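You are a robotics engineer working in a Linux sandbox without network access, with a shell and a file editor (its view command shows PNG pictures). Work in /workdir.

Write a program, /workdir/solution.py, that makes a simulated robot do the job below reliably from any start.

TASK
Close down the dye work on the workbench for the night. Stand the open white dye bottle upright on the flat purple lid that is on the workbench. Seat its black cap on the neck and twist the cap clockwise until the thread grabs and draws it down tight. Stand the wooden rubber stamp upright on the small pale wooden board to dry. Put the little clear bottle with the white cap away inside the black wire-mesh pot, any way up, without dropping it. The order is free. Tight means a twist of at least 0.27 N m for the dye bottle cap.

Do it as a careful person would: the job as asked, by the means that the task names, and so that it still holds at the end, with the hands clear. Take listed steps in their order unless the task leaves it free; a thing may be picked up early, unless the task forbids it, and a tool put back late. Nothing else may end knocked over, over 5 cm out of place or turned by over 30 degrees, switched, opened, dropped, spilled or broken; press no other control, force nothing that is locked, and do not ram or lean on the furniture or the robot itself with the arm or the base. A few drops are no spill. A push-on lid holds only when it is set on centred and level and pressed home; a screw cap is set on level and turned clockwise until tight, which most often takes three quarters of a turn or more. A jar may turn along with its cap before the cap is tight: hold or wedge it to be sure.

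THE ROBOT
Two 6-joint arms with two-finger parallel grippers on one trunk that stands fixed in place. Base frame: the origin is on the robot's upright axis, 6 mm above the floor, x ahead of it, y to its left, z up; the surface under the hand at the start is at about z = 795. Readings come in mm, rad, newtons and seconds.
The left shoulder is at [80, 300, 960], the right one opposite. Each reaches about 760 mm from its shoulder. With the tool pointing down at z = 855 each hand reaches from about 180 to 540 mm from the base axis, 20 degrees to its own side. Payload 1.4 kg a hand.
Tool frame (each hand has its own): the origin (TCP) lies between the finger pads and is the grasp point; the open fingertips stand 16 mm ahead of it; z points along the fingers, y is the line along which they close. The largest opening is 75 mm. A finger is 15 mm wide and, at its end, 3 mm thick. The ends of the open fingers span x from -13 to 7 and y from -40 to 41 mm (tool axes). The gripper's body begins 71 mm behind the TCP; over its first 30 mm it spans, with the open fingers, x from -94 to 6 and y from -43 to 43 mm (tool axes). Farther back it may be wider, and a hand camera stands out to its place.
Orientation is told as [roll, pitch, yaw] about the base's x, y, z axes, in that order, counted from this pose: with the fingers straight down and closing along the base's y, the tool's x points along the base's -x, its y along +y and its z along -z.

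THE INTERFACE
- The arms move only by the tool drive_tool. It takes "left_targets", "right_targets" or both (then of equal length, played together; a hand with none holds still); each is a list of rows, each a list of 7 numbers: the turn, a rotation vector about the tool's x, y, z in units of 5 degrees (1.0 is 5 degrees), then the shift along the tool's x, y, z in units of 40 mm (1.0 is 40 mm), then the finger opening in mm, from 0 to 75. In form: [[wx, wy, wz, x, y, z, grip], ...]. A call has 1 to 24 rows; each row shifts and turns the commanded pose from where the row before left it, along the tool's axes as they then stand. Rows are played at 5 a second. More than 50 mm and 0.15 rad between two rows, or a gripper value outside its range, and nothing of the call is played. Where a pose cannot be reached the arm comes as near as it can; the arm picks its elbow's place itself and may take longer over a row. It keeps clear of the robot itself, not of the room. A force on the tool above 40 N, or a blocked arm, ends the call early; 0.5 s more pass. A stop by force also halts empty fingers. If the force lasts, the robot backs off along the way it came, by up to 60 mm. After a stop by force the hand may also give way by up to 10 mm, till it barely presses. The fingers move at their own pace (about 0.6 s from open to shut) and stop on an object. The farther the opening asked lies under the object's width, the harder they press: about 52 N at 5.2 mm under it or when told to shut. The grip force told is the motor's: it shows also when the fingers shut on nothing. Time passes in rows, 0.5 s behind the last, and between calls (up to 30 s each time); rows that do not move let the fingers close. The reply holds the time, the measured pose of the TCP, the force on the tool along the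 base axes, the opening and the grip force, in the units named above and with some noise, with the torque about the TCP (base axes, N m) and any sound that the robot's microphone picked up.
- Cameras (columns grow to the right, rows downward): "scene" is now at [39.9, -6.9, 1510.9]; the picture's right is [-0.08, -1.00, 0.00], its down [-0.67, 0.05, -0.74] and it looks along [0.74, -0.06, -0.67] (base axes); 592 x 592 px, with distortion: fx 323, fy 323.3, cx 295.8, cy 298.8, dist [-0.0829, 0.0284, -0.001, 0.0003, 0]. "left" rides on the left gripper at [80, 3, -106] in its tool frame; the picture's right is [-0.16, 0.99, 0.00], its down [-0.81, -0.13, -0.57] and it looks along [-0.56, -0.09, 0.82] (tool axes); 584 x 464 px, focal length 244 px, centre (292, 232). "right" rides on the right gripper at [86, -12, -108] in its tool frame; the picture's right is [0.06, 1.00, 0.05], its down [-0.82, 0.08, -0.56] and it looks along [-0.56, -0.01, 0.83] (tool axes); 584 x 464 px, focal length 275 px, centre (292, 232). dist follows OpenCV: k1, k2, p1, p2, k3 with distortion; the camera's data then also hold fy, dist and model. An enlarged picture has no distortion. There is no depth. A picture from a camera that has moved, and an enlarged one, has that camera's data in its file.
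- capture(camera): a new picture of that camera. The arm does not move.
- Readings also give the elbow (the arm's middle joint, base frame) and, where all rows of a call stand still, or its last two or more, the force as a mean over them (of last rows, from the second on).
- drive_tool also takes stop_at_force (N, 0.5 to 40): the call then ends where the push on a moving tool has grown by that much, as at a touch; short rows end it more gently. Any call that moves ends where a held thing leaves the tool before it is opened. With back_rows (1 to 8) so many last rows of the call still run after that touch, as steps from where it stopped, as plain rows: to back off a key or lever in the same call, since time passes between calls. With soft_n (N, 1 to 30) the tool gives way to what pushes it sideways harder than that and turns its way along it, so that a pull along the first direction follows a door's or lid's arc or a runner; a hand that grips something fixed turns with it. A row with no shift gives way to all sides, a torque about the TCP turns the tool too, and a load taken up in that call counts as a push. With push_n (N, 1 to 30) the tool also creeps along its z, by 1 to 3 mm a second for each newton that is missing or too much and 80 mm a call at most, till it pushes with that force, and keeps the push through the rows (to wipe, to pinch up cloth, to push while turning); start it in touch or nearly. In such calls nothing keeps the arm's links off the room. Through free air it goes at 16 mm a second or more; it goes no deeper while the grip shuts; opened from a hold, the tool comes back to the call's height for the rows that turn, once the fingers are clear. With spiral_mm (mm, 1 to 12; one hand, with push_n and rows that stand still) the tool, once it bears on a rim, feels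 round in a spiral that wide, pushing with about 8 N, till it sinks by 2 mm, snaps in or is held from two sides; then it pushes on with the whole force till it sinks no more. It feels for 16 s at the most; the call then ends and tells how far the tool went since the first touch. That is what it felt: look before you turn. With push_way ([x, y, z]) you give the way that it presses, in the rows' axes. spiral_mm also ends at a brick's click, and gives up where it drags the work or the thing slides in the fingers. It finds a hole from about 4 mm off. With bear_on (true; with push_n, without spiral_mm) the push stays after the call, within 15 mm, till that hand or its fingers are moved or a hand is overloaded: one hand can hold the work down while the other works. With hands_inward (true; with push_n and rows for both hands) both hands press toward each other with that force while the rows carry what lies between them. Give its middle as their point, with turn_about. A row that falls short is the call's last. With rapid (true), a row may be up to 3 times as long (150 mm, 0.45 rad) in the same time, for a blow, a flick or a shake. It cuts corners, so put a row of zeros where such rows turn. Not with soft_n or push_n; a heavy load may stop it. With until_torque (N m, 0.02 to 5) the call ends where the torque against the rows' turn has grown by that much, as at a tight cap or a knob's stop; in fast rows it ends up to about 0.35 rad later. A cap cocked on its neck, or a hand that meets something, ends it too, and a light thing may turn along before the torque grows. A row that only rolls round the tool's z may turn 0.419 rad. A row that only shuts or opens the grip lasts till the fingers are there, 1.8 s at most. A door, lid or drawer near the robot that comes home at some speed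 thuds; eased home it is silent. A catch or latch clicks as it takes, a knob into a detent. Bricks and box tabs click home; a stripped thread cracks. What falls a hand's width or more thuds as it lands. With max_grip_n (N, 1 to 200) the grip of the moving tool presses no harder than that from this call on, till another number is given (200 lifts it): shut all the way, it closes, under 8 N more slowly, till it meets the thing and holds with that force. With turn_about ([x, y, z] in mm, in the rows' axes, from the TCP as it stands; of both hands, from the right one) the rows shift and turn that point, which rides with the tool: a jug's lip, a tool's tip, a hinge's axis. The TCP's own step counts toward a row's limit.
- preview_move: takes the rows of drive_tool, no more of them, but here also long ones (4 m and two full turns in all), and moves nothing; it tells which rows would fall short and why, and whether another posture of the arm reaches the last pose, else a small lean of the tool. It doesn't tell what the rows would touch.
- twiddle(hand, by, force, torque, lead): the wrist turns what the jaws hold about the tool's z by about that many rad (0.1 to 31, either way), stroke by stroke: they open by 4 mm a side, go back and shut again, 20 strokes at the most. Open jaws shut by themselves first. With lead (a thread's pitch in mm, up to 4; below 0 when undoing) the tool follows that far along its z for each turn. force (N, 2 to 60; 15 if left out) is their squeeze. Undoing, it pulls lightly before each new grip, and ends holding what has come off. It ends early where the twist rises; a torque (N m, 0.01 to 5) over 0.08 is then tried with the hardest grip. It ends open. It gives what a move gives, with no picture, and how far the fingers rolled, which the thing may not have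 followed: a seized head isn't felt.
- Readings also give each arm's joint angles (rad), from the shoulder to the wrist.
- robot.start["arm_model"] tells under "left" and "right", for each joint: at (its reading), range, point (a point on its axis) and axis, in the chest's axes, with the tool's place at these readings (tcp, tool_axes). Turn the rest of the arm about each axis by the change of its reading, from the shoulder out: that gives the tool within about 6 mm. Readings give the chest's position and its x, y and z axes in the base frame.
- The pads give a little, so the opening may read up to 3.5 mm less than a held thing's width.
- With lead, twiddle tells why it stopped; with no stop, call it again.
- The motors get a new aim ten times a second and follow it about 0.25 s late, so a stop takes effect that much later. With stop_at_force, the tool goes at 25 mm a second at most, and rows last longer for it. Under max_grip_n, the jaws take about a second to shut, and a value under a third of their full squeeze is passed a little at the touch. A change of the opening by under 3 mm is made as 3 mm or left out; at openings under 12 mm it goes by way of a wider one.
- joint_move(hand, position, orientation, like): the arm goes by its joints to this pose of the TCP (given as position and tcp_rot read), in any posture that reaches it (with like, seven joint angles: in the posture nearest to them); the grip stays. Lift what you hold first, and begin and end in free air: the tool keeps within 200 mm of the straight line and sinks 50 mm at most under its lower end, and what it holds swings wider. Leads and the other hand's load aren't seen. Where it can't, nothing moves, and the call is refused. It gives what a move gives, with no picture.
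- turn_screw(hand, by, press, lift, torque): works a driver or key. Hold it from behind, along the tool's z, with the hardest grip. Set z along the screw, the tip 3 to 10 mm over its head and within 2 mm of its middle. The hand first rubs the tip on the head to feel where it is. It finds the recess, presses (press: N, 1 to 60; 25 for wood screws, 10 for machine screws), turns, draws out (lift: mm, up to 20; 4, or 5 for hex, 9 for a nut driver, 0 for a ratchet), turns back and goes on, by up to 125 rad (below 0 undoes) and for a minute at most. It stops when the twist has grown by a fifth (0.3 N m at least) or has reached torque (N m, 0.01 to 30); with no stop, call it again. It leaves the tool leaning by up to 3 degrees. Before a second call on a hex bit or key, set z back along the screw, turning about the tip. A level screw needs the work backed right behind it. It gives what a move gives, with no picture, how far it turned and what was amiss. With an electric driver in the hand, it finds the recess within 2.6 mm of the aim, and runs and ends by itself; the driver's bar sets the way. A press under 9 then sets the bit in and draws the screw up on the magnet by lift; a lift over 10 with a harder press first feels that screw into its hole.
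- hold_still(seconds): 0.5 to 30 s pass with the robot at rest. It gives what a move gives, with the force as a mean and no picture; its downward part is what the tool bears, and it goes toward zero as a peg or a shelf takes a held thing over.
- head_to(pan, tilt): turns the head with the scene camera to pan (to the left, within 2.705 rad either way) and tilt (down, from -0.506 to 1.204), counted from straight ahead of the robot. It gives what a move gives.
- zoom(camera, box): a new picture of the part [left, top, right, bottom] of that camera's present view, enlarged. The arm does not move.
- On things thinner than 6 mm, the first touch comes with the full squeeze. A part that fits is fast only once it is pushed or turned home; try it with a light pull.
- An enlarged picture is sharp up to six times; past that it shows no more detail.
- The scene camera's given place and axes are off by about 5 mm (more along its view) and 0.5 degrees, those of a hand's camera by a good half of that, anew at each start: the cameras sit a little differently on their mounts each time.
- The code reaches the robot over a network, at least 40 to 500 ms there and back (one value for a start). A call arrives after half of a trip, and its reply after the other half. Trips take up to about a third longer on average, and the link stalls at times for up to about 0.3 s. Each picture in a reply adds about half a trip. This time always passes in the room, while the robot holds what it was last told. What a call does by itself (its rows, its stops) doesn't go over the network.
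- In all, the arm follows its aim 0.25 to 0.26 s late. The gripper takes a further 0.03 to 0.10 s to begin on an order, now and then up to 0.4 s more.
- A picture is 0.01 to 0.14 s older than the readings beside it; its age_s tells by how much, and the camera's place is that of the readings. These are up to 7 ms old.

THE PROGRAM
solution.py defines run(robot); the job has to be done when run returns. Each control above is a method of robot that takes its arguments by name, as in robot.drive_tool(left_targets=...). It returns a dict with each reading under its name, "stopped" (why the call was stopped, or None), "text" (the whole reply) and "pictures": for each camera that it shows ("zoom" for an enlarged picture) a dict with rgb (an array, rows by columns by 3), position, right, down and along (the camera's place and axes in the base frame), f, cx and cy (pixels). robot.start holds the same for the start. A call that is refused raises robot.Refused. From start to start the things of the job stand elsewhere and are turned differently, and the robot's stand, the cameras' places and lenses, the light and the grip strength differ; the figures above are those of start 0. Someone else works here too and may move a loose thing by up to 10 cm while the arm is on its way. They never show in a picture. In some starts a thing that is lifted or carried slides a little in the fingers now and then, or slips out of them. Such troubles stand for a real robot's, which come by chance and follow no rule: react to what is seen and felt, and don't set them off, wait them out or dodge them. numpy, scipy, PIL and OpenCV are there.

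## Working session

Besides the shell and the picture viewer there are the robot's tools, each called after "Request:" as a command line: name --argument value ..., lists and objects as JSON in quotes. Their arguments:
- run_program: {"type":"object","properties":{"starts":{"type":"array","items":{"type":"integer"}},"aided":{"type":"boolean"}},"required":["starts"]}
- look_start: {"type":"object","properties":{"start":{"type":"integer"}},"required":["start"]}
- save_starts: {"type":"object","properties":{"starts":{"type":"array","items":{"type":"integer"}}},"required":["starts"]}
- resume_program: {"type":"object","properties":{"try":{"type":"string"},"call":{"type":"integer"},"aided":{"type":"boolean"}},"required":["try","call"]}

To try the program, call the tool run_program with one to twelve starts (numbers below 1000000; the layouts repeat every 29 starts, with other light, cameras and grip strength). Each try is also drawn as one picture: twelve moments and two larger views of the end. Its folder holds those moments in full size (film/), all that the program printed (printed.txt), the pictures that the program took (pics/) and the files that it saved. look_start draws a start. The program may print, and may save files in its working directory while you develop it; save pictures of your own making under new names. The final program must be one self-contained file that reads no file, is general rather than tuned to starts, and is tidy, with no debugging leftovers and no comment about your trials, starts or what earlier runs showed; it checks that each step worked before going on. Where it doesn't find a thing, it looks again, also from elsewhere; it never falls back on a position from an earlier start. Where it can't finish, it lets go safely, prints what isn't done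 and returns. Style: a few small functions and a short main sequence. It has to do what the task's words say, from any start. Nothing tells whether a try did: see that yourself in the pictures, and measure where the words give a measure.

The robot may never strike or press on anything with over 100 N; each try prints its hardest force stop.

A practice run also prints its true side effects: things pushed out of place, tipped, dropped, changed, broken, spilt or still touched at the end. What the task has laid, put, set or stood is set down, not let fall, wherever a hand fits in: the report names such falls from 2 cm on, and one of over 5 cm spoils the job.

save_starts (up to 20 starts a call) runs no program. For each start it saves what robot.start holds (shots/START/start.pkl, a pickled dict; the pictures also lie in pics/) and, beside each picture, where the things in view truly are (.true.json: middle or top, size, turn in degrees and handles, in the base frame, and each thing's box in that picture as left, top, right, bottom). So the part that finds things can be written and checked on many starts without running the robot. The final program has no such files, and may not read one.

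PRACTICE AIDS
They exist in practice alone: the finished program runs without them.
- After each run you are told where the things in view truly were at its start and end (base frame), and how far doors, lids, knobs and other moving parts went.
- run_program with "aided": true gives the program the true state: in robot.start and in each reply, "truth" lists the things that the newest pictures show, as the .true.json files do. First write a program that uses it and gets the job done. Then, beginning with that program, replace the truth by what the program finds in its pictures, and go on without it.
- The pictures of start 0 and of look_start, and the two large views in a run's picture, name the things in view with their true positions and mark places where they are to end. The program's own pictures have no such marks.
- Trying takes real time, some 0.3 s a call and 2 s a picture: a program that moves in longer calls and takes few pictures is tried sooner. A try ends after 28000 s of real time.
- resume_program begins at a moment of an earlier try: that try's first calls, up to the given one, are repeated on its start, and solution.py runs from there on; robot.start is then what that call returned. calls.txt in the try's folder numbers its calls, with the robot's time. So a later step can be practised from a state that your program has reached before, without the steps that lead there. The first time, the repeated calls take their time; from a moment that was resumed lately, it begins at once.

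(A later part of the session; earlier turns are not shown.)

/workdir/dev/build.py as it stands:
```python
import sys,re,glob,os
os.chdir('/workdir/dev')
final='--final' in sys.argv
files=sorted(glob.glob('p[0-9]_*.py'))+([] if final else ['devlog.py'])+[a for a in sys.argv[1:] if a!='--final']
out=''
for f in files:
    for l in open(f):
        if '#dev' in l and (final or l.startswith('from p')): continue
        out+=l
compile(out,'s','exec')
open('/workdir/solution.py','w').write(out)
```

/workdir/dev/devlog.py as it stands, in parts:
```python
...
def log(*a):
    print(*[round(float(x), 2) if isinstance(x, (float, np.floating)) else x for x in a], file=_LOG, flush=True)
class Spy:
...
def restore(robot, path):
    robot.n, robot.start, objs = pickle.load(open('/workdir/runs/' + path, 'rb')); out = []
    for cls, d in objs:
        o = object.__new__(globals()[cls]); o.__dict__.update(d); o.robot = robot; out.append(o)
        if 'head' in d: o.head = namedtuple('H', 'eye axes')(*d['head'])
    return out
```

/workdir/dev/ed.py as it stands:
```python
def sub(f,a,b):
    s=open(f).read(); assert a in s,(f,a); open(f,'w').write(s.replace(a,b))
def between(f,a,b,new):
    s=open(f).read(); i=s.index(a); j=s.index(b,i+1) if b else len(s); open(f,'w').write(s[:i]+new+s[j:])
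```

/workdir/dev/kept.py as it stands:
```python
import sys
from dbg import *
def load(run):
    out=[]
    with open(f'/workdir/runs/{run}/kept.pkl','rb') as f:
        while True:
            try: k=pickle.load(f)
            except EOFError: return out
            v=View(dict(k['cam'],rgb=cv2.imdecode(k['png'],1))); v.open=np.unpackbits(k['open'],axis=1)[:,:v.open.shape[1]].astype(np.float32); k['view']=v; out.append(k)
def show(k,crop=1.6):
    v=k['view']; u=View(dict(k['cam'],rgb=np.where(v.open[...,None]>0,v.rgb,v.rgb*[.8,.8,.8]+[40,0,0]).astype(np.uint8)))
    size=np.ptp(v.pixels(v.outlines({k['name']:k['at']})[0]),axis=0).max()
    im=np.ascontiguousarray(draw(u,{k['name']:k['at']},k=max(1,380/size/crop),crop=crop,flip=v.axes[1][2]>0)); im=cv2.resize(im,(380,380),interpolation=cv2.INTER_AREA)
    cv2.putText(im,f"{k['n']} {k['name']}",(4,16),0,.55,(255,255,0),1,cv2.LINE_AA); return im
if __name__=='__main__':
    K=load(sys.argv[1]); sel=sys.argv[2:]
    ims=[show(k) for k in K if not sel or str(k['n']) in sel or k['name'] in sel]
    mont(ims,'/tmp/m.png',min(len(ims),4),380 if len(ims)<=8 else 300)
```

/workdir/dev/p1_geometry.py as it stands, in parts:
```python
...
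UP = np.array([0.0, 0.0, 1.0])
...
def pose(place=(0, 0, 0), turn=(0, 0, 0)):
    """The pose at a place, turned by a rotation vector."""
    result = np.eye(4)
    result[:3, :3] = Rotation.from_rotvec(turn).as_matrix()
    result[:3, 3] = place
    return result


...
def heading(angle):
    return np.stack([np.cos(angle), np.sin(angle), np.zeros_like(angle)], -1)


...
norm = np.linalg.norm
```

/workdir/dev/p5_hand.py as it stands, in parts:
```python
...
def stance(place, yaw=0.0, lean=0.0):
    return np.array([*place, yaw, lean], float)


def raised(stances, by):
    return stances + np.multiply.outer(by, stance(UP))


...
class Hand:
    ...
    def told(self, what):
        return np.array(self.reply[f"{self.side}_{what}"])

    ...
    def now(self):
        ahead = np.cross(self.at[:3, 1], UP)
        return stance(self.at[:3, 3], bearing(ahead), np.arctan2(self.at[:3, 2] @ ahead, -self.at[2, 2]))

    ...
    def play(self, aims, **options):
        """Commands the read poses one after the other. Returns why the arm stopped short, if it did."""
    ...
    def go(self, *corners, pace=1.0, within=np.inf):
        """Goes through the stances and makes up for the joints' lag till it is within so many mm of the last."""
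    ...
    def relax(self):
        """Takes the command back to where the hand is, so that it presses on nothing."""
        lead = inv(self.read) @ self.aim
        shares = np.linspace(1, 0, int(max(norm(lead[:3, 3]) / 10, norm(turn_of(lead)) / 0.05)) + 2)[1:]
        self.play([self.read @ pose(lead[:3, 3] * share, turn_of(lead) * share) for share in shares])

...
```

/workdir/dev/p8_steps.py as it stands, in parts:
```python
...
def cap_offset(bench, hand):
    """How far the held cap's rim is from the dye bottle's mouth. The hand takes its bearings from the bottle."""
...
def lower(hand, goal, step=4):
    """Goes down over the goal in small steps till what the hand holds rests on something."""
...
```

View /tmp/m.png

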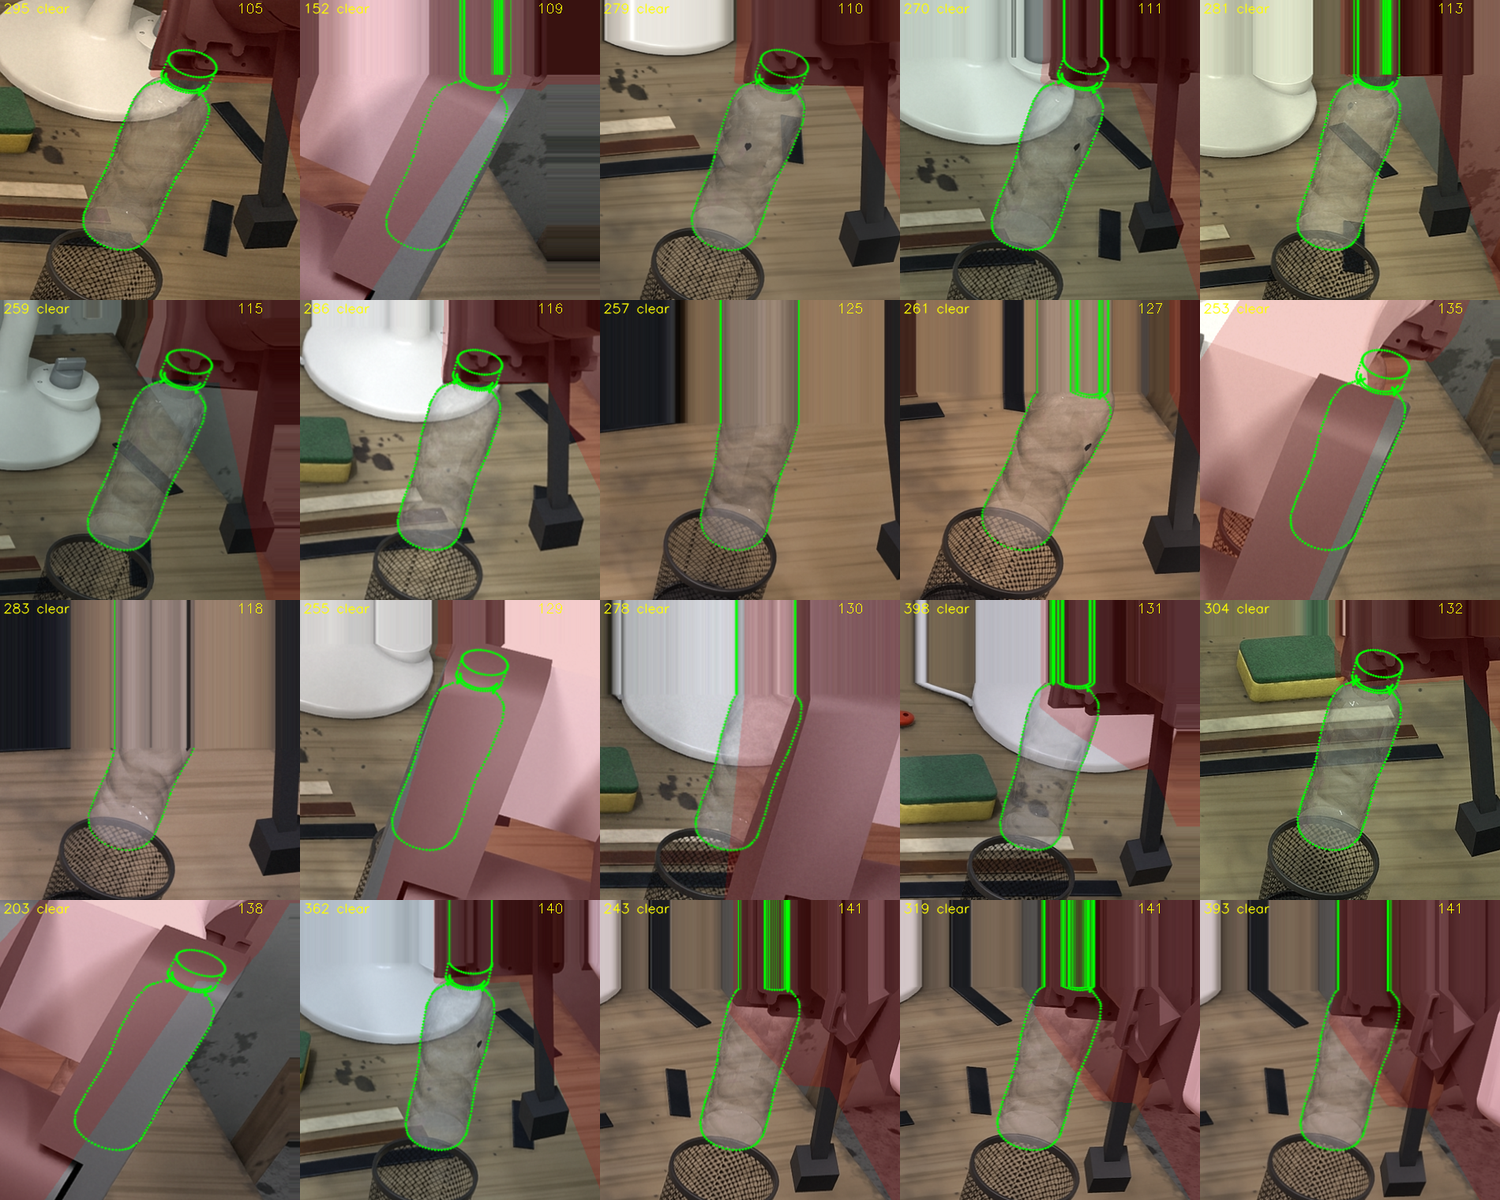

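```bash
cd /workdir/dev; ./lg 028_start138 "." 190 | awk '/PLAN cap/{c++} c==1' | head -50; echo ......; ./lg 028_start138 "SETBACK|PLAN|OFFSET" 200
```

```text
PLAN cap 2.18 [178.4 -553.1 821.5] [-95.3 47. ]
travel right 6.83 [184. -488. 883.]
 #125 t271.2 r n24 [251.2 -446.8 882.8] [4.5 -47.3 -79.1] F [1.3 1.7 -2. ] T [-0.06 -0.03 0.01] g 64.0 0.0 
 #126 t273.1 r n5 [200.9 -485.2 868.1] [3.7 -43. -100.5] F [-1.2 2.5 -1.6] T [-0.01 0.05 -0.02] g 64.0 0.0 
 miss [0.6 -3.9 3.5] [-0.1 -0.2 1.2] lead [0.9 -2. 1.8]
 #127 zoom right
sight cap 0.86 [-16.8 -9.4 7.8] shift [-0.2 11. 3.5]
 #128 t275.7 r n6 [183.1 -533.6 852.9] [6. -43.4 -102.9] F [1. 1.1 2.4] T [0.03 0.06 -0.05] g 64.0 0.0 
 miss [-1.5 2.3 -4.2] [0.4 0.3 -0.5] lead [-0.8 0.6 -2.5]
 #129 t277.2 r n3 [181.9 -532.1 848.1] [5.2 -43. -102.4] F [0.6 0.7 1. ] T [0.02 0 0] g 64.0 0.0 
 miss [-0.3 0.8 0.6] [0. -0.2 -0.2] lead [-1.1 1.4 -1.9]
 #130 zoom right
sight cap 0.82 [6.4 5.1 -4.3] shift [-6.6 5.9 7.8]
 #131 t279.8 r n6 [183.8 -555.6 816.4] [4.8 -43. -102.3] F [0.4 1.3 -1.1] T [0 0.02 0.01] g 64.0 0.1 ['stops so far: 1 the hardest at 40 N' 'stopped in row 6 (right hand): the force on the t
SETBACK the right arm was stopped: stopped in row 6 (right hand): the force on the tool passed its limit at 40 N (the readings are from after the stop); the commanded pose is now the measure
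 #132 capture left
 #133 capture right
 #134 capture scene
 #135 t282.2 r n1 [183.8 -555.6 816.4] [4.8 -43.1 -102.3] F [-0.4 -0.7 0.1] T [0.03 0.04 0.01] g 64.0 0.0 ['stops so far: 1 the hardest at 40 N']
 #136 t283.9 r n4 [184.9 -556.1 817. ] [5.3 -43.1 -102.5] F [0.7 0.9 0.5] T [-0.01 -0.02 0] g 75.0 0.1 {'max_grip_n': 200} ['stops so far: 1 the hardest at 40 N']
 #137 t286.5 r n9 [187.4 -487.7 874.5] [4.3 -42.6 -101.8] F [-1.8 -2. -2. ] T [0.01 -0.08 0.06] g 75.0 0.1 ['stops so far: 1 the hardest at 40 N']
 miss [3.8 -2.9 3.9] [-0.3 -0.5 0.3] lead [2.7 -2.4 3.3]
travel right 6.81 [234. -93. 965.]
 #138 t292.4 r n24 [282.9 -155.6 948.2] [11.5 -64.1 15.8] F [1. -1.8 0.2] T [0.04 0.04 0.04] g 75.0 0.1 ['stops so far: 1 the hardest at 40 N']
 #139 t294.3 r n5 [237.5 -96.8 960.1] [14.2 -67.5 35.3] F [1. -1.4 1.7] T [-0.03 0.09 0.06] g 75.0 0.0 ['stops so far: 1 the hardest at 40 N']
 miss [2.7 -2.2 -3.2] [0.2 -0.2 -0.6] lead [0.8 -0. 0.8]
 #140 t295.4 r n0 [233.4 -93.1 965.6] [1.8 -71.7 48.4] F [-0.1 0.3 1.5] T [-0.01 0.15 -0.01] g 75.0 0.0 {'hand': 'right' 'position': [233.55265461536564 -93.16800035787594 964.7] 'orientatio
 #141 zoom scene
 #142 zoom scene
 #143 zoom scene
 find lid 0.8
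 refind lid 0.8
 find board 0.57
 refind board 0.69
 find pot 0.72
 refind pot 0.72
 find stamp 0.59
 refind stamp 0.58
 find dye 0.71
 refind dye 0.71
 find clear 0.55
 refind clear 0.55
 find cap 0.89
 refind cap 0.89
survey False lid[365.8 -523.6 0. ] board[486.2 -386.1 0. ] pot[85.7 -774.6 0. ] stamp[491.8 -402.2 9. ] dye[566.7 -175.9 0. ] clear[549.4 -282.1 0. ] cap[178. -557.1 0. ]
CHECKPOINT cap3 143
travel left 2.2 [347. -43. 1045.]
 #144 t306.2 l n11 [345.5 -55.9 1064.5] [5.5 -38.8 -88.6] F [-4.3 4.5 -4.4] T [-0.06 -0.01 0.03] g 75.0 0.1 ['stops so far: 1 the hardest at 40 N']
 miss [0.6 -4.4 -3.9] [1. 0.3 0.3] lead [0.5 -1.1 -6.1]
 #145 capture left
......
SETBACK the right arm was stopped: out of reach
SETBACK the right arm was stopped: out of reach
PLAN stamp board 0.65 right [386.6 -345.7 866.5] [-26. 50.] [486.2 -386.1 875.5] [18.6 50. ]
PLAN dye None 0.64 right [252.8 -659.5 889.5] [-61.8 50. ] [562. -183.8 889.5] [1. 50.]
PLAN cap 2.18 [178.4 -553.1 821.5] [-95.3 47. ]
SETBACK the right arm was stopped: stopped in row 6 (right hand): the force on the tool passed its limit at 40 N (the readings are from after the stop); the commanded pose is now the measured one
PLAN cap 1.89 [178.3 -553.1 821.5] [-95.4 47. ]
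SETBACK the fingers missed the cap
PLAN clear pot 0.12 right [549.4 -282.2 949.5] [-3.9 53. ] [85.7 -774.7 953.5] [-86.9 53. ]
PLAN stamp board 0.11 right [491.7 -402.2 875.5] [-19.3 53. ] [486.2 -386.1 875.5] [0.6 53. ]
PLAN cap 1.67 [170. -555.3 821.5] [-24.1 50. ]
OFFSET 0.63 0.38 [1.8 11.8 11.1] true False yaw 65.07 corr [-5.1 -13.5 5. ]
OFFSET 0.66 0.31 [-0.7 7.1 5.4] true False yaw 64.56 corr [-0.3 -9. 1.2]
OFFSET 0.62 0.3 [-10.3 -5. -5.5] true False yaw 64.54 corr [10.2 5.6 11.1]
SETBACK the cap or the dye bottle is not where it should be
SETBACK the right arm was stopped: out of reach
PLAN cap 1.84 [166.7 -572.2 821.5] [-26.1 50. ]
OFFSET 0.7 0.38 [0.7 8.8 12.3] true False yaw 65.42 corr [-4.9 -10.8 4.1]
OFFSET 0.7 0.22 [0.4 8.2 4.4] true False yaw 65.4 corr [-1. -9.1 1.5]
SETBACK the cap or the dye bottle is not where it should be
SETBACK the right arm was stopped: out of reach
PLAN cap 2.02 [165.4 -579.1 821.5] [-32.9 50. ]
OFFSET 0.67 0.3 [-14.7 -18.4 6.2] true False yaw 65.97 corr [12. 14.1 10.7]
OFFSET 0.71 0.37 [-6.7 1.4 -5.4] true False yaw 66.57 corr [6.1 0.9 10.3]
OFFSET 0.71 0.36 [-1.9 -2.6 -33.6] true False yaw 66.93 corr [2.2 3.3 -8.7]
SETBACK the cap is no longer where it was
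```

```bash
cd /workdir/dev; for r in ../runs/028_*; do r=$(basename $r); echo "== $r"; ./lg $r "OFFSET|SETBACK" 200 | sed 's/OFFSET //; s/true False yaw [-0-9.]* corr//' | awk '{printf "%s %s %s %s %s; ", $1,$2,$3,$4,$5}'; echo; done
```

```text
== 028_start118
0.75 0.68 [-2.1 3.1 24.4]; 0.77 0.71 [1. -2.4 7.9]; 0.61 0.68 [-0. 0. -10.3]; 
== 028_start129
0.82 0.63 [5.4 -12.3 15.4]; 0.83 0.66 [2.1 0.8 8.1]; 0.81 0.67 [0.6 1.4 0.1]; 0.84 0.67 [0.7 1.4 0.1]; 0.82 0.67 [0.6 1.3 0.1]; 0.85 0.68 [0.5 1.8 -0.; 0.81 0.67 [0.4 1.6 -0.; 0.81 0.67 [0.5 1.5 -0.1]; 0.87 0.67 [0.3 -0.6 -9.1]; 
== 028_start130
0.81 0.64 [0.6 -6.8 14.; 0.47 0.61 [-1.4 -0.6 6.4]; 0.56 0.63 [3.6 2.4 -1.3]; 0.66 0.62 [2.9 1.6 -1.2]; 0.67 0.61 [1.1 1.5 -1.1]; 0.56 0.65 [4.5 7.2 -2.; 0.59 0.67 [1.7 -2.2 5.9]; 0.55 0.67 [1.4 0.8 -2.7]; 0.64 0.67 [-0.9 -2.3 -2.3]; 0.71 0.68 [-0.8 -2.3 -2.5]; 0.72 0.64 [-1.6 -3.2 -2.6]; 0.68 0.61 [-1.6 -2.2 -10.1]; 
== 028_start131
0.85 0.68 [-1.1 2. 23.5]; 0.82 0.69 [0.2 2.9 4.7]; 0.86 0.68 [0.6 -0.4 -0.2]; 0.83 0.69 [0.8 -0.1 -0.2]; 0.83 0.7 [0.7 -0.3 -0.2]; 0.83 0.7 [0.7 -0.2 -0.2]; 0.84 0.7 [0.9 0.1 -0.2]; 0.84 0.7 [0.8 0. -0.2]; 0.84 0.69 [0.8 0. -0.2]; 0.85 0.68 [0.9 0.2 -0.2]; 0.86 0.68 [1. 0.4 -0.2]; 0.86 0.7 [0. -0.4 -0.3]; 0.86 0.7 [-0.2 -0.7 -0.2]; 0.86 0.69 [-0.1 -0.5 -0.3]; 0.86 0.69 [-0.1 -0.4 -0.3]; 0.87 0.69 [-0.2 -0.7 -0.2]; 0.87 0.53 [1.2 2.6 0.1]; 0.88 0.67 [-0.1 -0.3 -0.2]; SETBACK the cap does not; 0.76 0.65 [-3.5 -2.8 20.1]; 0.72 0.68 [-1.2 0.6 7.6]; 0.7 0.62 [2.8 3.6 -0.; 0.82 0.68 [-0.7 0.3 -9.; 
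== 028_start132
0.83 0.69 [7.4 -6.3 18.3]; 0.8 0.65 [-0.6 0.5 4.1]; 0.82 0.69 [-0.3 -0.9 -8.8]; 
== 028_start138
SETBACK the right arm was; SETBACK the right arm was; SETBACK the right arm was; SETBACK the fingers missed the; 0.63 0.38 [1.8 11.8 11.1]; 0.66 0.31 [-0.7 7.1 5.4]; 0.62 0.3 [-10.3 -5. -5.5]; SETBACK the cap or the; SETBACK the right arm was; 0.7 0.38 [0.7 8.8 12.3]; 0.7 0.22 [0.4 8.2 4.4]; SETBACK the cap or the; SETBACK the right arm was; 0.67 0.3 [-14.7 -18.4 6.2]; 0.71 0.37 [-6.7 1.4 -5.4]; 0.71 0.36 [-1.9 -2.6 -33.6]; SETBACK the cap is no; 
== 028_start140
0.78 0.67 [-3.8 -6.3 20.9]; 0.74 0.68 [-0.2 0.7 4.9]; 0.78 0.69 [0.7 1.1 -0.7]; 0.78 0.69 [0.8 0.9 -0.7]; 0.79 0.69 [0.7 0.7 -0.5]; 0.8 0.7 [0.7 0.8 -0.6]; 0.78 0.7 [0.6 0.7 -0.5]; 0.79 0.71 [0.6 0.8 -0.5]; 0.8 0.7 [0.7 0.9 -0.5]; 0.79 0.7 [0.5 0.8 -0.3]; 0.77 0.7 [0.6 0.9 -0.4]; 0.78 0.7 [0.6 0.8 -0.4]; 0.77 0.71 [0.6 0.8 -0.4]; 0.8 0.53 [4. -3.4 -8.5]; 
== 028_start141
0.84 0.7 [2.2 4.1 18.2]; 0.78 0.68 [0.1 2.3 5.2]; 0.79 0.64 [0.9 -2.5 -0.3]; 0.82 0.63 [1. -2.5 -0.3]; 0.77 0.63 [0.4 -3.4 -0.1]; 0.83 0.64 [1.5 -0.7 -0.5]; 0.83 0.65 [1.7 -0.1 -0.6]; 0.84 0.64 [1.8 0.4 -0.6]; 0.78 0.68 [-0.1 -1. -9.; SETBACK the clear does not; SETBACK the clear does not; SETBACK the clear does not; SETBACK the clear is not; SETBACK the clear is not; SETBACK the clear is not; SETBACK the clear is not; SETBACK the clear is not; 
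```

```bash
cd /workdir/dev; for s in 129 130 140; do grep "CHECKPOINT over" ../runs/028_start$s/log.txt; done; cat exp7.py | head -30
cat > exp8.py <<'E'

def run(robot):
    robot = Spy(robot)
    bench, left, hand = restore(robot, '028_start140/cp_over.pkl')
    rng = np.random.default_rng(1)
    for k, err in enumerate([(0,0),(2.5,0),(0,2.5),(-2.5,0),(0,-2.5)]):
        for _ in range(2):
            offset = cap_offset(bench, hand)
            hand.go(raised(hand.now - stance(offset - [*err, 0]), 4), within=1.5)
        offset = cap_offset(bench, hand)
        way = (hand.aim[:3, :3].T @ -UP).tolist()
        before = hand.lead
        hand.play([hand.aim] * 4, push_n=8, spiral_mm=5, push_way=way)
        log('TEXT', hand.reply['text'].split('head pan')[-1], before, hand.lead)
        hand.aim = hand.read
        offset = cap_offset(bench, hand)
        hand.play([hand.aim] * 2)
        hand.go(raised(hand.now, 6 - offset[2]), within=2, pace=0.3)
E
python3 build.py exp8.py
```

```text
CHECKPOINT over 111
CHECKPOINT over 121
CHECKPOINT over 155


def run(robot):
    hand = Hand(robot, "right")
    out = []
    for b, z, lean, turn in [(*g, 0) for g in grid([-100, -65, -35, 0, 45], [815, 870, 920, 980], [35, 53, 70])] + [(*g,) for g in grid([-65], [815, 870], [38, 53], [-35, 35])]:
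        S = np.array([stance(hand.base * [1, 1, 0] + r * heading(rad(b)) + z * UP, rad(b + turn), rad(lean)) for r in np.arange(400, 160, -10)])
        rows, at = [], hand.aim
        for aim in poses_of(S):
            step, at = inv(at) @ aim, aim
            rows.append([*(turn_of(step) / rad(5)).tolist(), *(step[:3, 3] / 40).tolist(), 64.0])
        try: text = robot.preview_move(right_targets=rows)["text"]
        except robot.Refused as e: text = 'REFUSED ' + str(e)
        out.append((b, z, lean, turn, S, text))
    pickle.dump((out, hand.mount), open('body.pkl', 'wb'))
```

Request:
resume_program --try "028_start140" --call 155 --aided true

```text
start 140: the program crashed; ended at 376 s after 48 calls; force stops 0; side effects: dye bottle is still touched; dye bottle/cap is still touched; dye bottle/cap does not stay where it was left; picture: runs/029_start140/film.png
truly, at the start (base frame, mm): small bottle middle [706.0, 211.0, 868.0], turned 55.0 degrees; pen pot middle [653.0, -382.0, 843.0], turned -104.0 degrees; dye bottle middle [710.0, -181.0, 865.0], turned -23.0 degrees; roller box lid middle [582.0, -73.0, 804.0], turned -30.0 degrees; rubber stamp middle [642.0, 139.0, 833.0], turned 17.0 degrees; test board middle [727.0, 30.0, 798.0], turned 14.0 degrees; dye bottle cap middle [586.0, -189.0, 801.0], turned -52.0 degrees; bottle cap middle [706.0, 211.0, 939.0], turned 55.0 degrees
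truly, at the end (base frame, mm): small bottle middle [706.0, 211.0, 868.0], turned 55.0 degrees; pen pot middle [653.0, -382.0, 843.0], turned -104.0 degrees; dye bottle middle [536.0, -213.0, 865.0], turned -21.0 degrees; roller box lid middle [582.0, -73.0, 804.0], turned -30.0 degrees; rubber stamp middle [724.0, 31.0, 842.0], turned -31.0 degrees; test board middle [727.0, 30.0, 798.0], turned 14.0 degrees; dye bottle cap middle [544.0, -205.0, 947.0], turned -49.0 degrees; 19 mm leather strap middle [792.0, -32.0, 795.0], its own corners [[768.0, -161.0, 795.0], [781.0, -472.0, 795.0], [840.0, 405.0, 795.0], [785.0, 85.0, 795.0]], 100% lying open; 19 mm leather strap middle [823.0, -19.0, 795.0], its own corners [[797.0, -174.0, 795.0], [812.0, -459.0, 795.0], [871.0, 419.0, 795.0], [852.0, 420.0, 795.0]], 100% lying open; sanding block middle [906.0, -190.0, 802.0], turned 80.0 degrees; 19 mm leather strap middle [855.0, -6.0, 795.0], its own corners [[826.0, -187.0, 795.0], [842.0, -446.0, 795.0], [900.0, 432.0, 795.0], [881.0, 432.0, 795.0]], 100% lying open; sponge middle [931.0, -332.0, 810.0]; bottle cap middle [706.0, 211.0, 939.0], turned 55.0 degrees; wooden edge slicker middle [974.0, -205.0, 806.0], turned 88.0 degrees
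truly, parts that move: dye roller turns from 0 (shut) to 360 (open) degrees: -0 at the start, -0 to -0 on the way, -0 at the end; roller box flap turns from 0 (shut) to 115 (open) degrees: -0 at the start, -0 to -0 on the way, -0 at the end
Traceback (most recent call last):
  File "solution.py", line 460, in play
    self.reply = self.robot.drive_tool(**{f"{self.side}_targets": rows}, **options)
                 ~~~~~~~~~~~~~~~~~~~~~^^^^^^^^^^^^^^^^^^^^^^^^^^^^^^^^^^^^^^^^^^^^^
  File "solution.py", line 1075, in call
    r = getattr(s._r, name)(**k); s.n += 1
Refused: row 1 steps farther than a row can; nothing moved

The above exception was the direct cause of the following exception:

Traceback (most recent call last):
  File "solution.py", line 1124, in run
    hand.go(raised(hand.now, 6 - offset[2]), within=2, pace=0.3)
    ~~~~~~~^^^^^^^^^^^^^^^^^^^^^^^^^^^^^^^^^^^^^^^^^^^^^^^^^^^^^
  File "solution.py", line 482, in go
    stopped = self.move(*corners, pace=pace)
  File "solution.py", line 477, in move
    return self.play(pose(-self.shift) @ poses_of(stances) @ lead, **options)
           ~~~~~~~~~^^^^^^^^^^^^^^^^^^^^^^^^^^^^^^^^^^^^^^^^^^^^^^^^^^^^^^^^^
  File "solution.py", line 463, in play
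    raise Setback(refusal) from refusal
<run_path>.Setback: row 1 steps farther than a row can; nothing moved
```

```bash
cd /workdir/dev; ./lg 029_start140 "OFFSET|spiral|TEXT|^ *#.* r n2 " 620 | cut -c1-620 | sed 's/yaw .*//'; tail -5 ../runs/029_start140/log.txt
```

```text
OFFSET 0.8 0.67 [-3.8 -6.3 20.9] true [-5. -5. 20.5] 
OFFSET 0.73 0.64 [0. 0.9 2.9] true [-1. 2. 2.5] 
OFFSET 0.72 0.66 [-0.1 1.1 3.5] true [-2. 2. 3.5] 
 #168 t310.3 r n4 [546.7 -196.6 938.2] [2.2 -49.5 58.7] F [-9.2 0.2 10.7] T [-0.04 0.22 -0.18] g 30.0 28.4 {'push_n': 8 'spiral_mm': 5 'push_way': [0.6810175634075045 -0.030286831692728312 0.7316404760239292]} ['the right tool went since the first touch: [2.8 2.9 0.6]']
TEXT  tilt: [-0.225 0.801] [0.4 0.4 5.5] [-3.9 -3.3 19.1]
OFFSET 0.64 0.47 [4.6 -1.3 -7.5] true [0. 2. -8.5] 
 #170 t312.0 r n2 [546.7 -196.7 938.2] [2.2 -49.5 58.7] F [-9.1 0.7 10.4] T [-0.03 0.27 -0.2] g 30.0 28.7 
OFFSET 0.59 0.48 [6. -2.6 -8.8] true [0. 2. -8.5] 
OFFSET 0.57 0.68 [0.3 4.7 1.8] true [-4. 3. 3.5] 
OFFSET 0.57 0.68 [2.2 -1.4 3.7] true [-2. -2. 6.5] 
 #184 t337.6 r n4 [543.3 -201.8 940.5] [4.6 -54.1 57.5] F [-0.3 -0.5 -0.1] T [0.12 0.01 0.09] g 29.6 28.0 {'push_n': 8 'spiral_mm': 5 'push_way': [0.8132593828018222 -0.028110564073263976 0.5812219648914564]} ['the right tool went since the first touch: [0.4 1.5 -9.3]' 'stopped in row 4 (right hand): it sank and bears again or is held from two sides; the commanded pose is now the measured one']
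TEXT  tilt: [-0.225 0.801]
OFFSET 0.84 0.5 [5.1 -0.2 -8.8] true [0. 0. -8.5] 
 #186 t339.3 r n2 [543.4 -201.7 940.5] [4.5 -54.1 57.6] F [0. 0.6 0.2] T [0.01 0 0.03] g 29.6 27.8 
OFFSET 0.81 0.65 [3.5 2.9 6.3] true [2. 4. 6.5] 
OFFSET 0.73 0.65 [-0.4 2.9 3. ] true [-2. 4. 2.5] 
OFFSET 0.78 0.65 [-0.7 2.8 3.5] true [-2. 4. 3.5] 
 #200 t374.0 r n4 [547.4 -196.6 949. ] [-20. -61.5 78.5] F [-6.7 -3.7 10.7] T [-0.2 0 0.02] g 29.6 27.6 {'push_n': 8 'spiral_mm': 5 'push_way': [0.8227906653966884 -0.039733246999693675 0.5669539575829202]} ['the right tool went since the first touch: [3.6 1.3 3.1]']
TEXT  tilt: [-0.225 0.801] [0.6 -0.8 11.2] [-7.9 -6.2 15.1]
OFFSET 0.75 0.68 [11.4 6.7 4.6] true [8. 5. 3.5] 
 #202 t375.7 r n2 [547.8 -194.8 949.1] [-20.3 -61.5 79.1] F [-4. -2.8 10.9] T [-0.1 0.19 0.03] g 29.6 27.5 
  #200 t374.0 r n4 [ 547.4 -196.6  949. ] [-20.  -61.5  78.5] F [-6.7 -3.7 10.7] T [-0.2, 0.0, 0.02] g 29.6 27.6 {'push_n': 8, 'spiral_mm': 5, 'push_way': [0.8227906653966884, -0.039733246999693675, 0.5669539575829202]} ['the right tool went since the first touch: [3.6, 1.3, 3.1]']
TEXT , tilt: [-0.225, 0.801] [ 0.6 -0.8 11.2] [-7.9 -6.2 15.1]
  #201 zoom right dye[536, -212, 865] y-21.0 t1 cap[544, -207, 947] y-49.0 t13
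OFFSET 0.75 0.68 [11.4  6.7  4.6] true [8.  5.  3.5] yaw 61.57 corr [ 0.6  2.6 -4.3]
  #202 t375.7 r n2 [ 547.8 -194.8  949.1] [-20.3 -61.5  79.1] F [-4.  -2.8 10.9] T [-0.1, 0.19, 0.03] g 29.6 27.5  
```

```bash
cd /workdir/dev; cat > exp8.py <<'E'

def rub(hand, radius):
    turns = np.arange(1, 17) * np.pi / 4
    hand.play([pose(aside) @ hand.aim for aside in radius * heading(turns)] + [hand.aim])

def run(robot):
    robot = Spy(robot)
    import glob
    for p in glob.glob('/workdir/runs/028_*/cp_over.pkl'):
        n, st, objs = pickle.load(open(p, 'rb'))
        if norm(objs[2][1]['read'][:3, 3] - robot._r.start['right_position']) < 1.5: break
    log(p)
    bench, left, hand = restore(robot, p[14:])
    for k, err in enumerate([(0,0),(2,0),(0,2),(-2,0),(0,-2)]):
        log('TRIAL', err)
        for _ in range(2):
            offset = cap_offset(bench, hand)
            hand.go(raised(hand.now - stance(offset - [*err, 0]), 5), within=2)
        centred = raised(hand.now, -5)
        for attempt in range(8):
            lower(hand, centred, step=2.5)
            log('LOW', hand.now[2] - centred[2], hand.lead)
            if hand.now[2] > centred[2] - 5:
                p0 = hand.now
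                rub(hand, 3 + attempt)
                log('RUB', 3 + attempt, (hand.now - p0)[:3], hand.told('contact_force'))
            offset = cap_offset(bench, hand)
            if offset[2] < -5: break
            centred = hand.now - stance(offset - [*err, 0])
        hand.relax()
        hand.go(raised(hand.now, 6 - offset[2]), within=2, pace=0.3)
E
python3 build.py exp8.py
```

```text
(no output)
```

Request:
resume_program --try "028_start140" --call 155 --aided true

```text
start 140: the program ran to its end; ended at 532 s after 168 calls; force stops 0; side effects: dye bottle is still touched; dye bottle/cap is still touched; picture: runs/030_start140/film.png
truly, at the start (base frame, mm): small bottle middle [706.0, 211.0, 868.0], turned 55.0 degrees; pen pot middle [653.0, -382.0, 843.0], turned -104.0 degrees; dye bottle middle [710.0, -181.0, 865.0], turned -23.0 degrees; roller box lid middle [582.0, -73.0, 804.0], turned -30.0 degrees; rubber stamp middle [642.0, 139.0, 833.0], turned 17.0 degrees; test board middle [727.0, 30.0, 798.0], turned 14.0 degrees; dye bottle cap middle [586.0, -189.0, 801.0], turned -52.0 degrees; bottle cap middle [706.0, 211.0, 939.0], turned 55.0 degrees
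truly, at the end (base frame, mm): small bottle middle [706.0, 211.0, 868.0], turned 55.0 degrees; pen pot middle [653.0, -382.0, 843.0], turned -104.0 degrees; dye bottle middle [528.0, -220.0, 865.0], turned -23.0 degrees; roller box lid middle [582.0, -73.0, 804.0], turned -30.0 degrees; rubber stamp middle [724.0, 31.0, 842.0], turned -31.0 degrees; test board middle [727.0, 30.0, 798.0], turned 14.0 degrees; dye bottle cap middle [528.0, -220.0, 950.0], turned -50.0 degrees; 19 mm leather strap middle [792.0, -32.0, 795.0], its own corners [[768.0, -161.0, 795.0], [781.0, -472.0, 795.0], [840.0, 405.0, 795.0], [785.0, 85.0, 795.0]], 100% lying open; 19 mm leather strap middle [823.0, -19.0, 795.0], its own corners [[797.0, -174.0, 795.0], [812.0, -459.0, 795.0], [871.0, 419.0, 795.0], [852.0, 420.0, 795.0]], 100% lying open; sanding block middle [906.0, -190.0, 802.0], turned 80.0 degrees; 19 mm leather strap middle [855.0, -6.0, 795.0], its own corners [[826.0, -187.0, 795.0], [842.0, -446.0, 795.0], [900.0, 432.0, 795.0], [881.0, 432.0, 795.0]], 100% lying open; sponge middle [931.0, -332.0, 810.0]
truly, parts that move: dye roller turns from 0 (shut) to 360 (open) degrees: -0 at the start, -0 to -0 on the way, -0 at the end
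```

```bash
cd /workdir/dev; ./lg 030_start140 "OFFSET|RUB|LOW|TRIAL|cap\[" 620 | cut -c1-620 | sed 's/yaw .*//'
```

```text
TRIAL (0 0)
 #156 zoom right clear[706 211 868] y55.0 t0 pot[653 -382 843] y-104.0 t0 dye[539 -210 865] y-22.0 t0 lid[582 -73 804] y-30.0 t0 stamp[724 31 842] y-31.0 t0 board[727 30 798] y14.0 t0 cap[534 -215 964] y-51.0 t2
OFFSET 0.77 0.67 [-3.7 -6.3 20.9] true [-5. -5. 20.5] 
 #160 zoom right cap[537 -208 948] y-52.0 t2
OFFSET 0.74 0.67 [-0.4 0.9 4.4] true [-2. 2. 4.5] 
LOW 0.7 [-5.4 -0.9 -13.8]
RUB 3 [0. 0.8 0.3] [7.6 -0.8 5.7]
 #172 zoom right cap[539 -208 943] y-51.0 t2
OFFSET 0.79 0.68 [1. 1.2 -0.6] true [0. 2. -0.5] 
LOW -0.72 [-6.6 -2. -15.8]
RUB 4 [0.3 -0.1 0. ] [5.4 0. 6.1]
 #175 zoom right cap[539 -208 943] y-51.0 t3
OFFSET 0.78 0.7 [1.2 1.3 -0.8] true [0. 2. -0.5] 
LOW -0.78 [-8.1 -2.1 -16. ]
RUB 5 [-0.2 0.3 0.1] [5.9 -0.3 6.7]
OFFSET 0.81 0.7 [1.1 1.3 -0.8] true [0. 2. -0.5] 
LOW -0.72 [-9.3 -2.9 -16. ]
RUB 6 [-2.6 -1.6 -6.8] [7.2 0.1 4.5]
 #181 zoom right dye[537 -211 865] y-22.0 t0 cap[537 -212 935] y-51.0 t1
OFFSET 0.79 0.56 [3.9 -3.6 -8.5] true [0. -1. -8.5] 
TRIAL (2 0)
 #190 zoom right dye[535 -213 865] y-22.0 t1 cap[537 -211 949] y-51.0 t2
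OFFSET 0.8 0.67 [3.7 2.1 5.6] true [2. 2. 5.5] 
 #194 zoom right cap[534 -211 946] y-51.0 t2
OFFSET 0.74 0.68 [1.3 2.3 2.8] true [-1. 2. 2.5] 
LOW -10.0 [-0.5 -2.3 -12.7]
 #210 zoom right cap[535 -214 935] y-52.0 t1
OFFSET 0.81 0.48 [4.4 -3.3 -8.5] true [0. -1. -8.5] 
TRIAL (0 2)
 #216 zoom right dye[533 -216 865] y-22.0 t1 cap[534 -214 951] y-52.0 t2
OFFSET 0.78 0.69 [3.2 1.4 7.1] true [1. 2. 7.5] 
 #220 zoom right cap[532 -213 949] y-52.0 t2
OFFSET 0.76 0.68 [0.6 2.8 5.8] true [-1. 3. 5.5] 
LOW -1.0 [-5.7 -0.8 -13.5]
RUB 3 [0.4 0.7 0.1] [0.8 -0.5 3. ]
 #234 zoom right dye[533 -215 865] y-22.0 t0 cap[532 -212 944] y-51.0 t3
OFFSET 0.7 0.69 [-0. 3.7 0.5] true [-1. 3. 0.5] 
LOW 0.14 [-6.3 -2.3 -15.6]
RUB 4 [0.1 -0.2 0.3] [7.3 -0.2 5.5]
 #237 zoom right cap[532 -212 944] y-51.0 t2
OFFSET 0.67 0.69 [-0.3 2.9 0.4] true [-1. 3. 0.5] 
LOW 0.29 [-6.1 -2.7 -15.9]
RUB 5 [0.8 0. 0. ] [6.4 -0.8 5. ]
 #240 zoom right cap[533 -213 944] y-51.0 t2
OFFSET 0.72 0.7 [0.7 2.6 0.2] true [0. 2. 0.5] 
LOW -0.14 [-7.6 -3.1 -15.7]
RUB 6 [-0.5 -2.1 -8.7] [6.5 -0.8 4.8]
 #243 zoom right dye[533 -216 865] y-22.0 t1 cap[532 -217 935] y-51.0 t1
OFFSET 0.74 0.51 [4.2 -3.3 -8.5] true [-1. -1. -8.5] 
TRIAL (-2 0)
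 #250 zoom right dye[531 -218 865] y-23.0 t1 cap[533 -218 950] y-52.0 t2
OFFSET 0.76 0.69 [4. -0.2 6.6] true [2. 0. 6.5] 
 #253 zoom right cap[526 -217 947] y-51.0 t2
OFFSET 0.65 0.7 [-2.5 1.1 3.5] true [-5. 1. 3.5] 
LOW -2.0 [-4.7 -2.4 -14. ]
RUB 3 [1. 1.4 0.1] [7.5 -0.3 5.7]
 #269 zoom right dye[531 -217 865] y-22.0 t0 cap[530 -216 943] y-51.0 t2
OFFSET 0.75 0.68 [-0.5 0.9 -0.1] true [-1. 1. -0.5] 
LOW -0.22 [-7.7 -3.5 -15.8]
RUB 4 [-0.3 -0.3 -0.1] [5.9 -0.2 5.8]
 #272 zoom right cap[529 -216 943] y-51.0 t2
OFFSET 0.73 0.67 [-0.6 0.3 -0.4] true [-2. 1. -0.5] 
LOW -0.4 [-8.7 -2.8 -15.9]
RUB 5 [-0.2 0.3 0. ] [4.7 -0.2 5.3]
 #275 zoom right cap[529 -217 943] y-51.0 t2
OFFSET 0.73 0.67 [-1. -0.3 -0.5] true [-2. 0. -0.5] 
LOW -0.42 [-9.5 -2.7 -16.1]
RUB 6 [-0.8 -0.1 0.4] [5.1 0.3 6. ]
 #278 zoom right cap[528 -218 943] y-51.0 t1
OFFSET 0.72 0.66 [-2.1 -1.3 -0.4] true [-3. -1. -0.5] 
LOW -0.3 [-8.3 -2.3 -16.1]
RUB 7 [0.8 -1.6 -7.1] [6. -0.8 4. ]
 #281 zoom right dye[530 -219 865] y-23.0 t1 cap[529 -219 935] y-51.0 t1
OFFSET 0.79 0.51 [3.9 -3.7 -8.6] true [-1. 0. -8.5] 
TRIAL (0 -2)
 #291 zoom right dye[529 -220 865] y-23.0 t1 cap[529 -219 952] y-51.0 t1
OFFSET 0.76 0.69 [1.4 0.4 8.3] true [0. 1. 8.5] 
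 #293 zoom right cap[528 -219 949] y-51.0 t1
OFFSET 0.77 0.69 [0.9 0.4 5. ] true [-1. 1. 5.5] 
LOW -0.2 [-2.8 -2.8 -13.7]
RUB 3 [0.3 0.5 0.1] [2.7 -0.3 4.7]
 #304 zoom right dye[529 -219 865] y-23.0 t0 cap[529 -223 943] y-50.0 t1
OFFSET 0.81 0.69 [0.8 -3.6 -0.4] true [0. -4. -0.5] 
LOW -0.53 [-4.1 -3.2 -15.9]
RUB 4 [0.2 0.9 0.1] [5.6 0.2 5.3]
 #307 zoom right dye[530 -219 865] y-23.0 t0 cap[530 -222 943] y-51.0 t2
OFFSET 0.78 0.69 [1.2 -2.9 -0.3] true [0. -3. -0.5] 
LOW -0.25 [-5.5 -3.5 -16.1]
RUB 5 [0.4 0.1 0.1] [4. -0.5 5.1]
 #310 zoom right cap[530 -221 943] y-50.0 t2
OFFSET 0.82 0.69 [1.5 -2.6 -0.4] true [0. -2. -0.5] 
LOW -0.05 [-7.4 -2.9 -16.3]
RUB 6 [-0.1 0. 0. ] [4.5 -1.9 5.3]
OFFSET 0.81 0.68 [1.4 -2.8 -0.5] true [0. -2. -0.5] 
LOW -0.16 [-8.6 -2.4 -16.3]
RUB 7 [-0.2 -0.2 -0.1] [5.2 -1.4 6.2]
 #316 zoom right cap[530 -222 943] y-50.0 t2
OFFSET 0.79 0.69 [1.3 -2.9 -0.5] true [0. -3. -0.5] 
LOW -0.43 [-9.8 -1.3 -16. ]
RUB 8 [-1.5 -0.3 -8.2] [5.7 -0.5 4.6]
 #319 zoom right dye[528 -220 865] y-23.0 t0 cap[528 -220 935] y-50.0 t0
OFFSET 0.76 0.44 [3.9 -3.4 -8.7] true [0. 0. -8.5] 
```

```bash
cd /workdir/dev; python3 - <<'E'
from ed import *
between('exp8.py','def rub','def run','''def rub(hand, radius):
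    shares = np.arange(1, 24) / 24
    asides = radius * (1 + shares[:, None]) / 2 * heading(6 * np.pi * shares)
    hand.play([pose(aside) @ hand.aim for aside in asides] + [hand.aim])

''')
sub('exp8.py','rub(hand, 3 + attempt)','rub(hand, 11 + attempt)')
sub('exp8.py',"'RUB', 3 + attempt","'RUB', 11 + attempt")
E
python3 build.py exp8.py; python3 kept.py 030_start140 181 210 319 316
```

```text
(no output)
```

Request:
resume_program --try "028_start140" --call 155 --aided true

```text
start 140: the program ran to its end; ended at 444 s after 123 calls; force stops 0; side effects: dye bottle is still touched; dye bottle/cap is still touched; picture: runs/031_start140/film.png
truly, at the start (base frame, mm): small bottle middle [706.0, 211.0, 868.0], turned 55.0 degrees; pen pot middle [653.0, -382.0, 843.0], turned -104.0 degrees; dye bottle middle [710.0, -181.0, 865.0], turned -23.0 degrees; roller box lid middle [582.0, -73.0, 804.0], turned -30.0 degrees; rubber stamp middle [642.0, 139.0, 833.0], turned 17.0 degrees; test board middle [727.0, 30.0, 798.0], turned 14.0 degrees; dye bottle cap middle [586.0, -189.0, 801.0], turned -52.0 degrees; bottle cap middle [706.0, 211.0, 939.0], turned 55.0 degrees
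truly, at the end (base frame, mm): small bottle middle [706.0, 211.0, 868.0], turned 55.0 degrees; pen pot middle [653.0, -382.0, 843.0], turned -104.0 degrees; dye bottle middle [527.0, -220.0, 866.0], turned -23.0 degrees; roller box lid middle [582.0, -73.0, 804.0], turned -30.0 degrees; rubber stamp middle [724.0, 31.0, 842.0], turned -31.0 degrees; test board middle [727.0, 30.0, 798.0], turned 14.0 degrees; dye bottle cap middle [525.0, -218.0, 951.0], turned -48.0 degrees; 19 mm leather strap middle [792.0, -32.0, 795.0], its own corners [[768.0, -161.0, 795.0], [781.0, -472.0, 795.0], [840.0, 405.0, 795.0], [785.0, 85.0, 795.0]], 100% lying open; 19 mm leather strap middle [823.0, -19.0, 795.0], its own corners [[797.0, -174.0, 795.0], [812.0, -459.0, 795.0], [871.0, 419.0, 795.0], [852.0, 420.0, 795.0]], 100% lying open; sanding block middle [906.0, -190.0, 802.0], turned 80.0 degrees; 19 mm leather strap middle [855.0, -6.0, 795.0], its own corners [[826.0, -187.0, 795.0], [842.0, -446.0, 795.0], [900.0, 432.0, 795.0], [881.0, 432.0, 795.0]], 100% lying open; sponge middle [931.0, -332.0, 810.0]
truly, parts that move: dye roller turns from 0 (shut) to 360 (open) degrees: -0 at the start, -0 to -0 on the way, -0 at the end
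```

Request:
resume_program --try "028_start130" --call 121 --aided true

```text
start 130: the program ran to its end; ended at 399 s after 127 calls; force stops 0; side effects: dye bottle is still touched; dye bottle/cap is still touched; picture: runs/032_start130/film.png
truly, at the start (base frame, mm): small bottle middle [626.0, -239.0, 875.0], turned 44.0 degrees; pen pot middle [341.0, -718.0, 849.0], turned -128.0 degrees; dye bottle middle [470.0, -597.0, 871.0], turned -160.0 degrees; roller box lid middle [490.0, -451.0, 810.0], turned 42.0 degrees; rubber stamp middle [739.0, -163.0, 839.0], turned -97.0 degrees; test board middle [670.0, -329.0, 805.0], turned -63.0 degrees; bottle cap middle [626.0, -239.0, 946.0], turned 44.0 degrees; 19 mm leather strap middle [624.0, -506.0, 801.0], its own corners [[527.0, -595.0, 801.0], [351.0, -852.0, 801.0], [925.0, -185.0, 801.0], [689.0, -408.0, 801.0]], 100% lying open; 19 mm leather strap middle [657.0, -515.0, 801.0], its own corners [[543.0, -622.0, 801.0], [383.0, -860.0, 801.0], [958.0, -193.0, 801.0], [943.0, -181.0, 801.0]], 100% lying open; 19 mm leather strap middle [689.0, -523.0, 801.0], its own corners [[558.0, -650.0, 801.0], [416.0, -867.0, 801.0], [989.0, -200.0, 801.0], [974.0, -188.0, 801.0]], 100% lying open; dye roller middle [645.0, 597.0, 821.0], turned to -0.0 degrees (shut 0.0, open 360.0); roller box middle [627.0, 612.0, 816.0], turned -42.0 degrees; roller box flap middle [614.0, 633.0, 831.0], turned to -0.0 degrees (shut 0.0, open 115.0); dye roller middle [729.0, -595.0, 821.0], turned to -0.0 degrees (shut 0.0, open 360.0)
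truly, at the end (base frame, mm): small bottle middle [626.0, -239.0, 875.0], turned 44.0 degrees; dye bottle middle [479.0, -300.0, 872.0], turned -130.0 degrees; roller box lid middle [490.0, -451.0, 810.0], turned 42.0 degrees; rubber stamp middle [677.0, -334.0, 848.0], turned -22.0 degrees; test board middle [670.0, -329.0, 805.0], turned -63.0 degrees; dye bottle cap middle [479.0, -300.0, 958.0], turned 53.0 degrees; bottle cap middle [626.0, -239.0, 946.0], turned 44.0 degrees; 19 mm leather strap middle [624.0, -506.0, 801.0], its own corners [[527.0, -595.0, 801.0], [351.0, -852.0, 801.0], [925.0, -185.0, 801.0], [689.0, -408.0, 801.0]], 100% lying open; 19 mm leather strap middle [657.0, -515.0, 801.0], its own corners [[543.0, -622.0, 801.0], [383.0, -860.0, 801.0], [958.0, -193.0, 801.0], [943.0, -181.0, 801.0]], 100% lying open; 19 mm leather strap middle [689.0, -523.0, 801.0], its own corners [[558.0, -650.0, 801.0], [416.0, -867.0, 801.0], [989.0, -200.0, 801.0], [974.0, -188.0, 801.0]], 100% lying open; roller box flap middle [767.0, -566.0, 831.0], turned to -0.0 degrees (shut 0.0, open 115.0); sanding block middle [620.0, -701.0, 809.0], turned 43.0 degrees
truly, parts that move: dye roller turns from 0 (shut) to 360 (open) degrees: -0 at the start, -0 to -0 on the way, -0 at the end; roller box flap turns from 0 (shut) to 115 (open) degrees: -0 at the start, -0 to -0 on the way, -0 at the end; dye roller turns from 0 (shut) to 360 (open) degrees: -0 at the start, -0 to -0 on the way, -0 at the end; dye roller turns from 0 (shut) to 360 (open) degrees: -0 at the start, -0 to -0 on the way, -0 at the end; peg jaw turns from 0 (shut) to 27 (open) degrees: -0 at the start, -0 to -0 on the way, -0 at the end; peg jaw turns from 0 (shut) to 27 (open) degrees: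 -0 at the start, -0 to -0 on the way, -0 at the end
```

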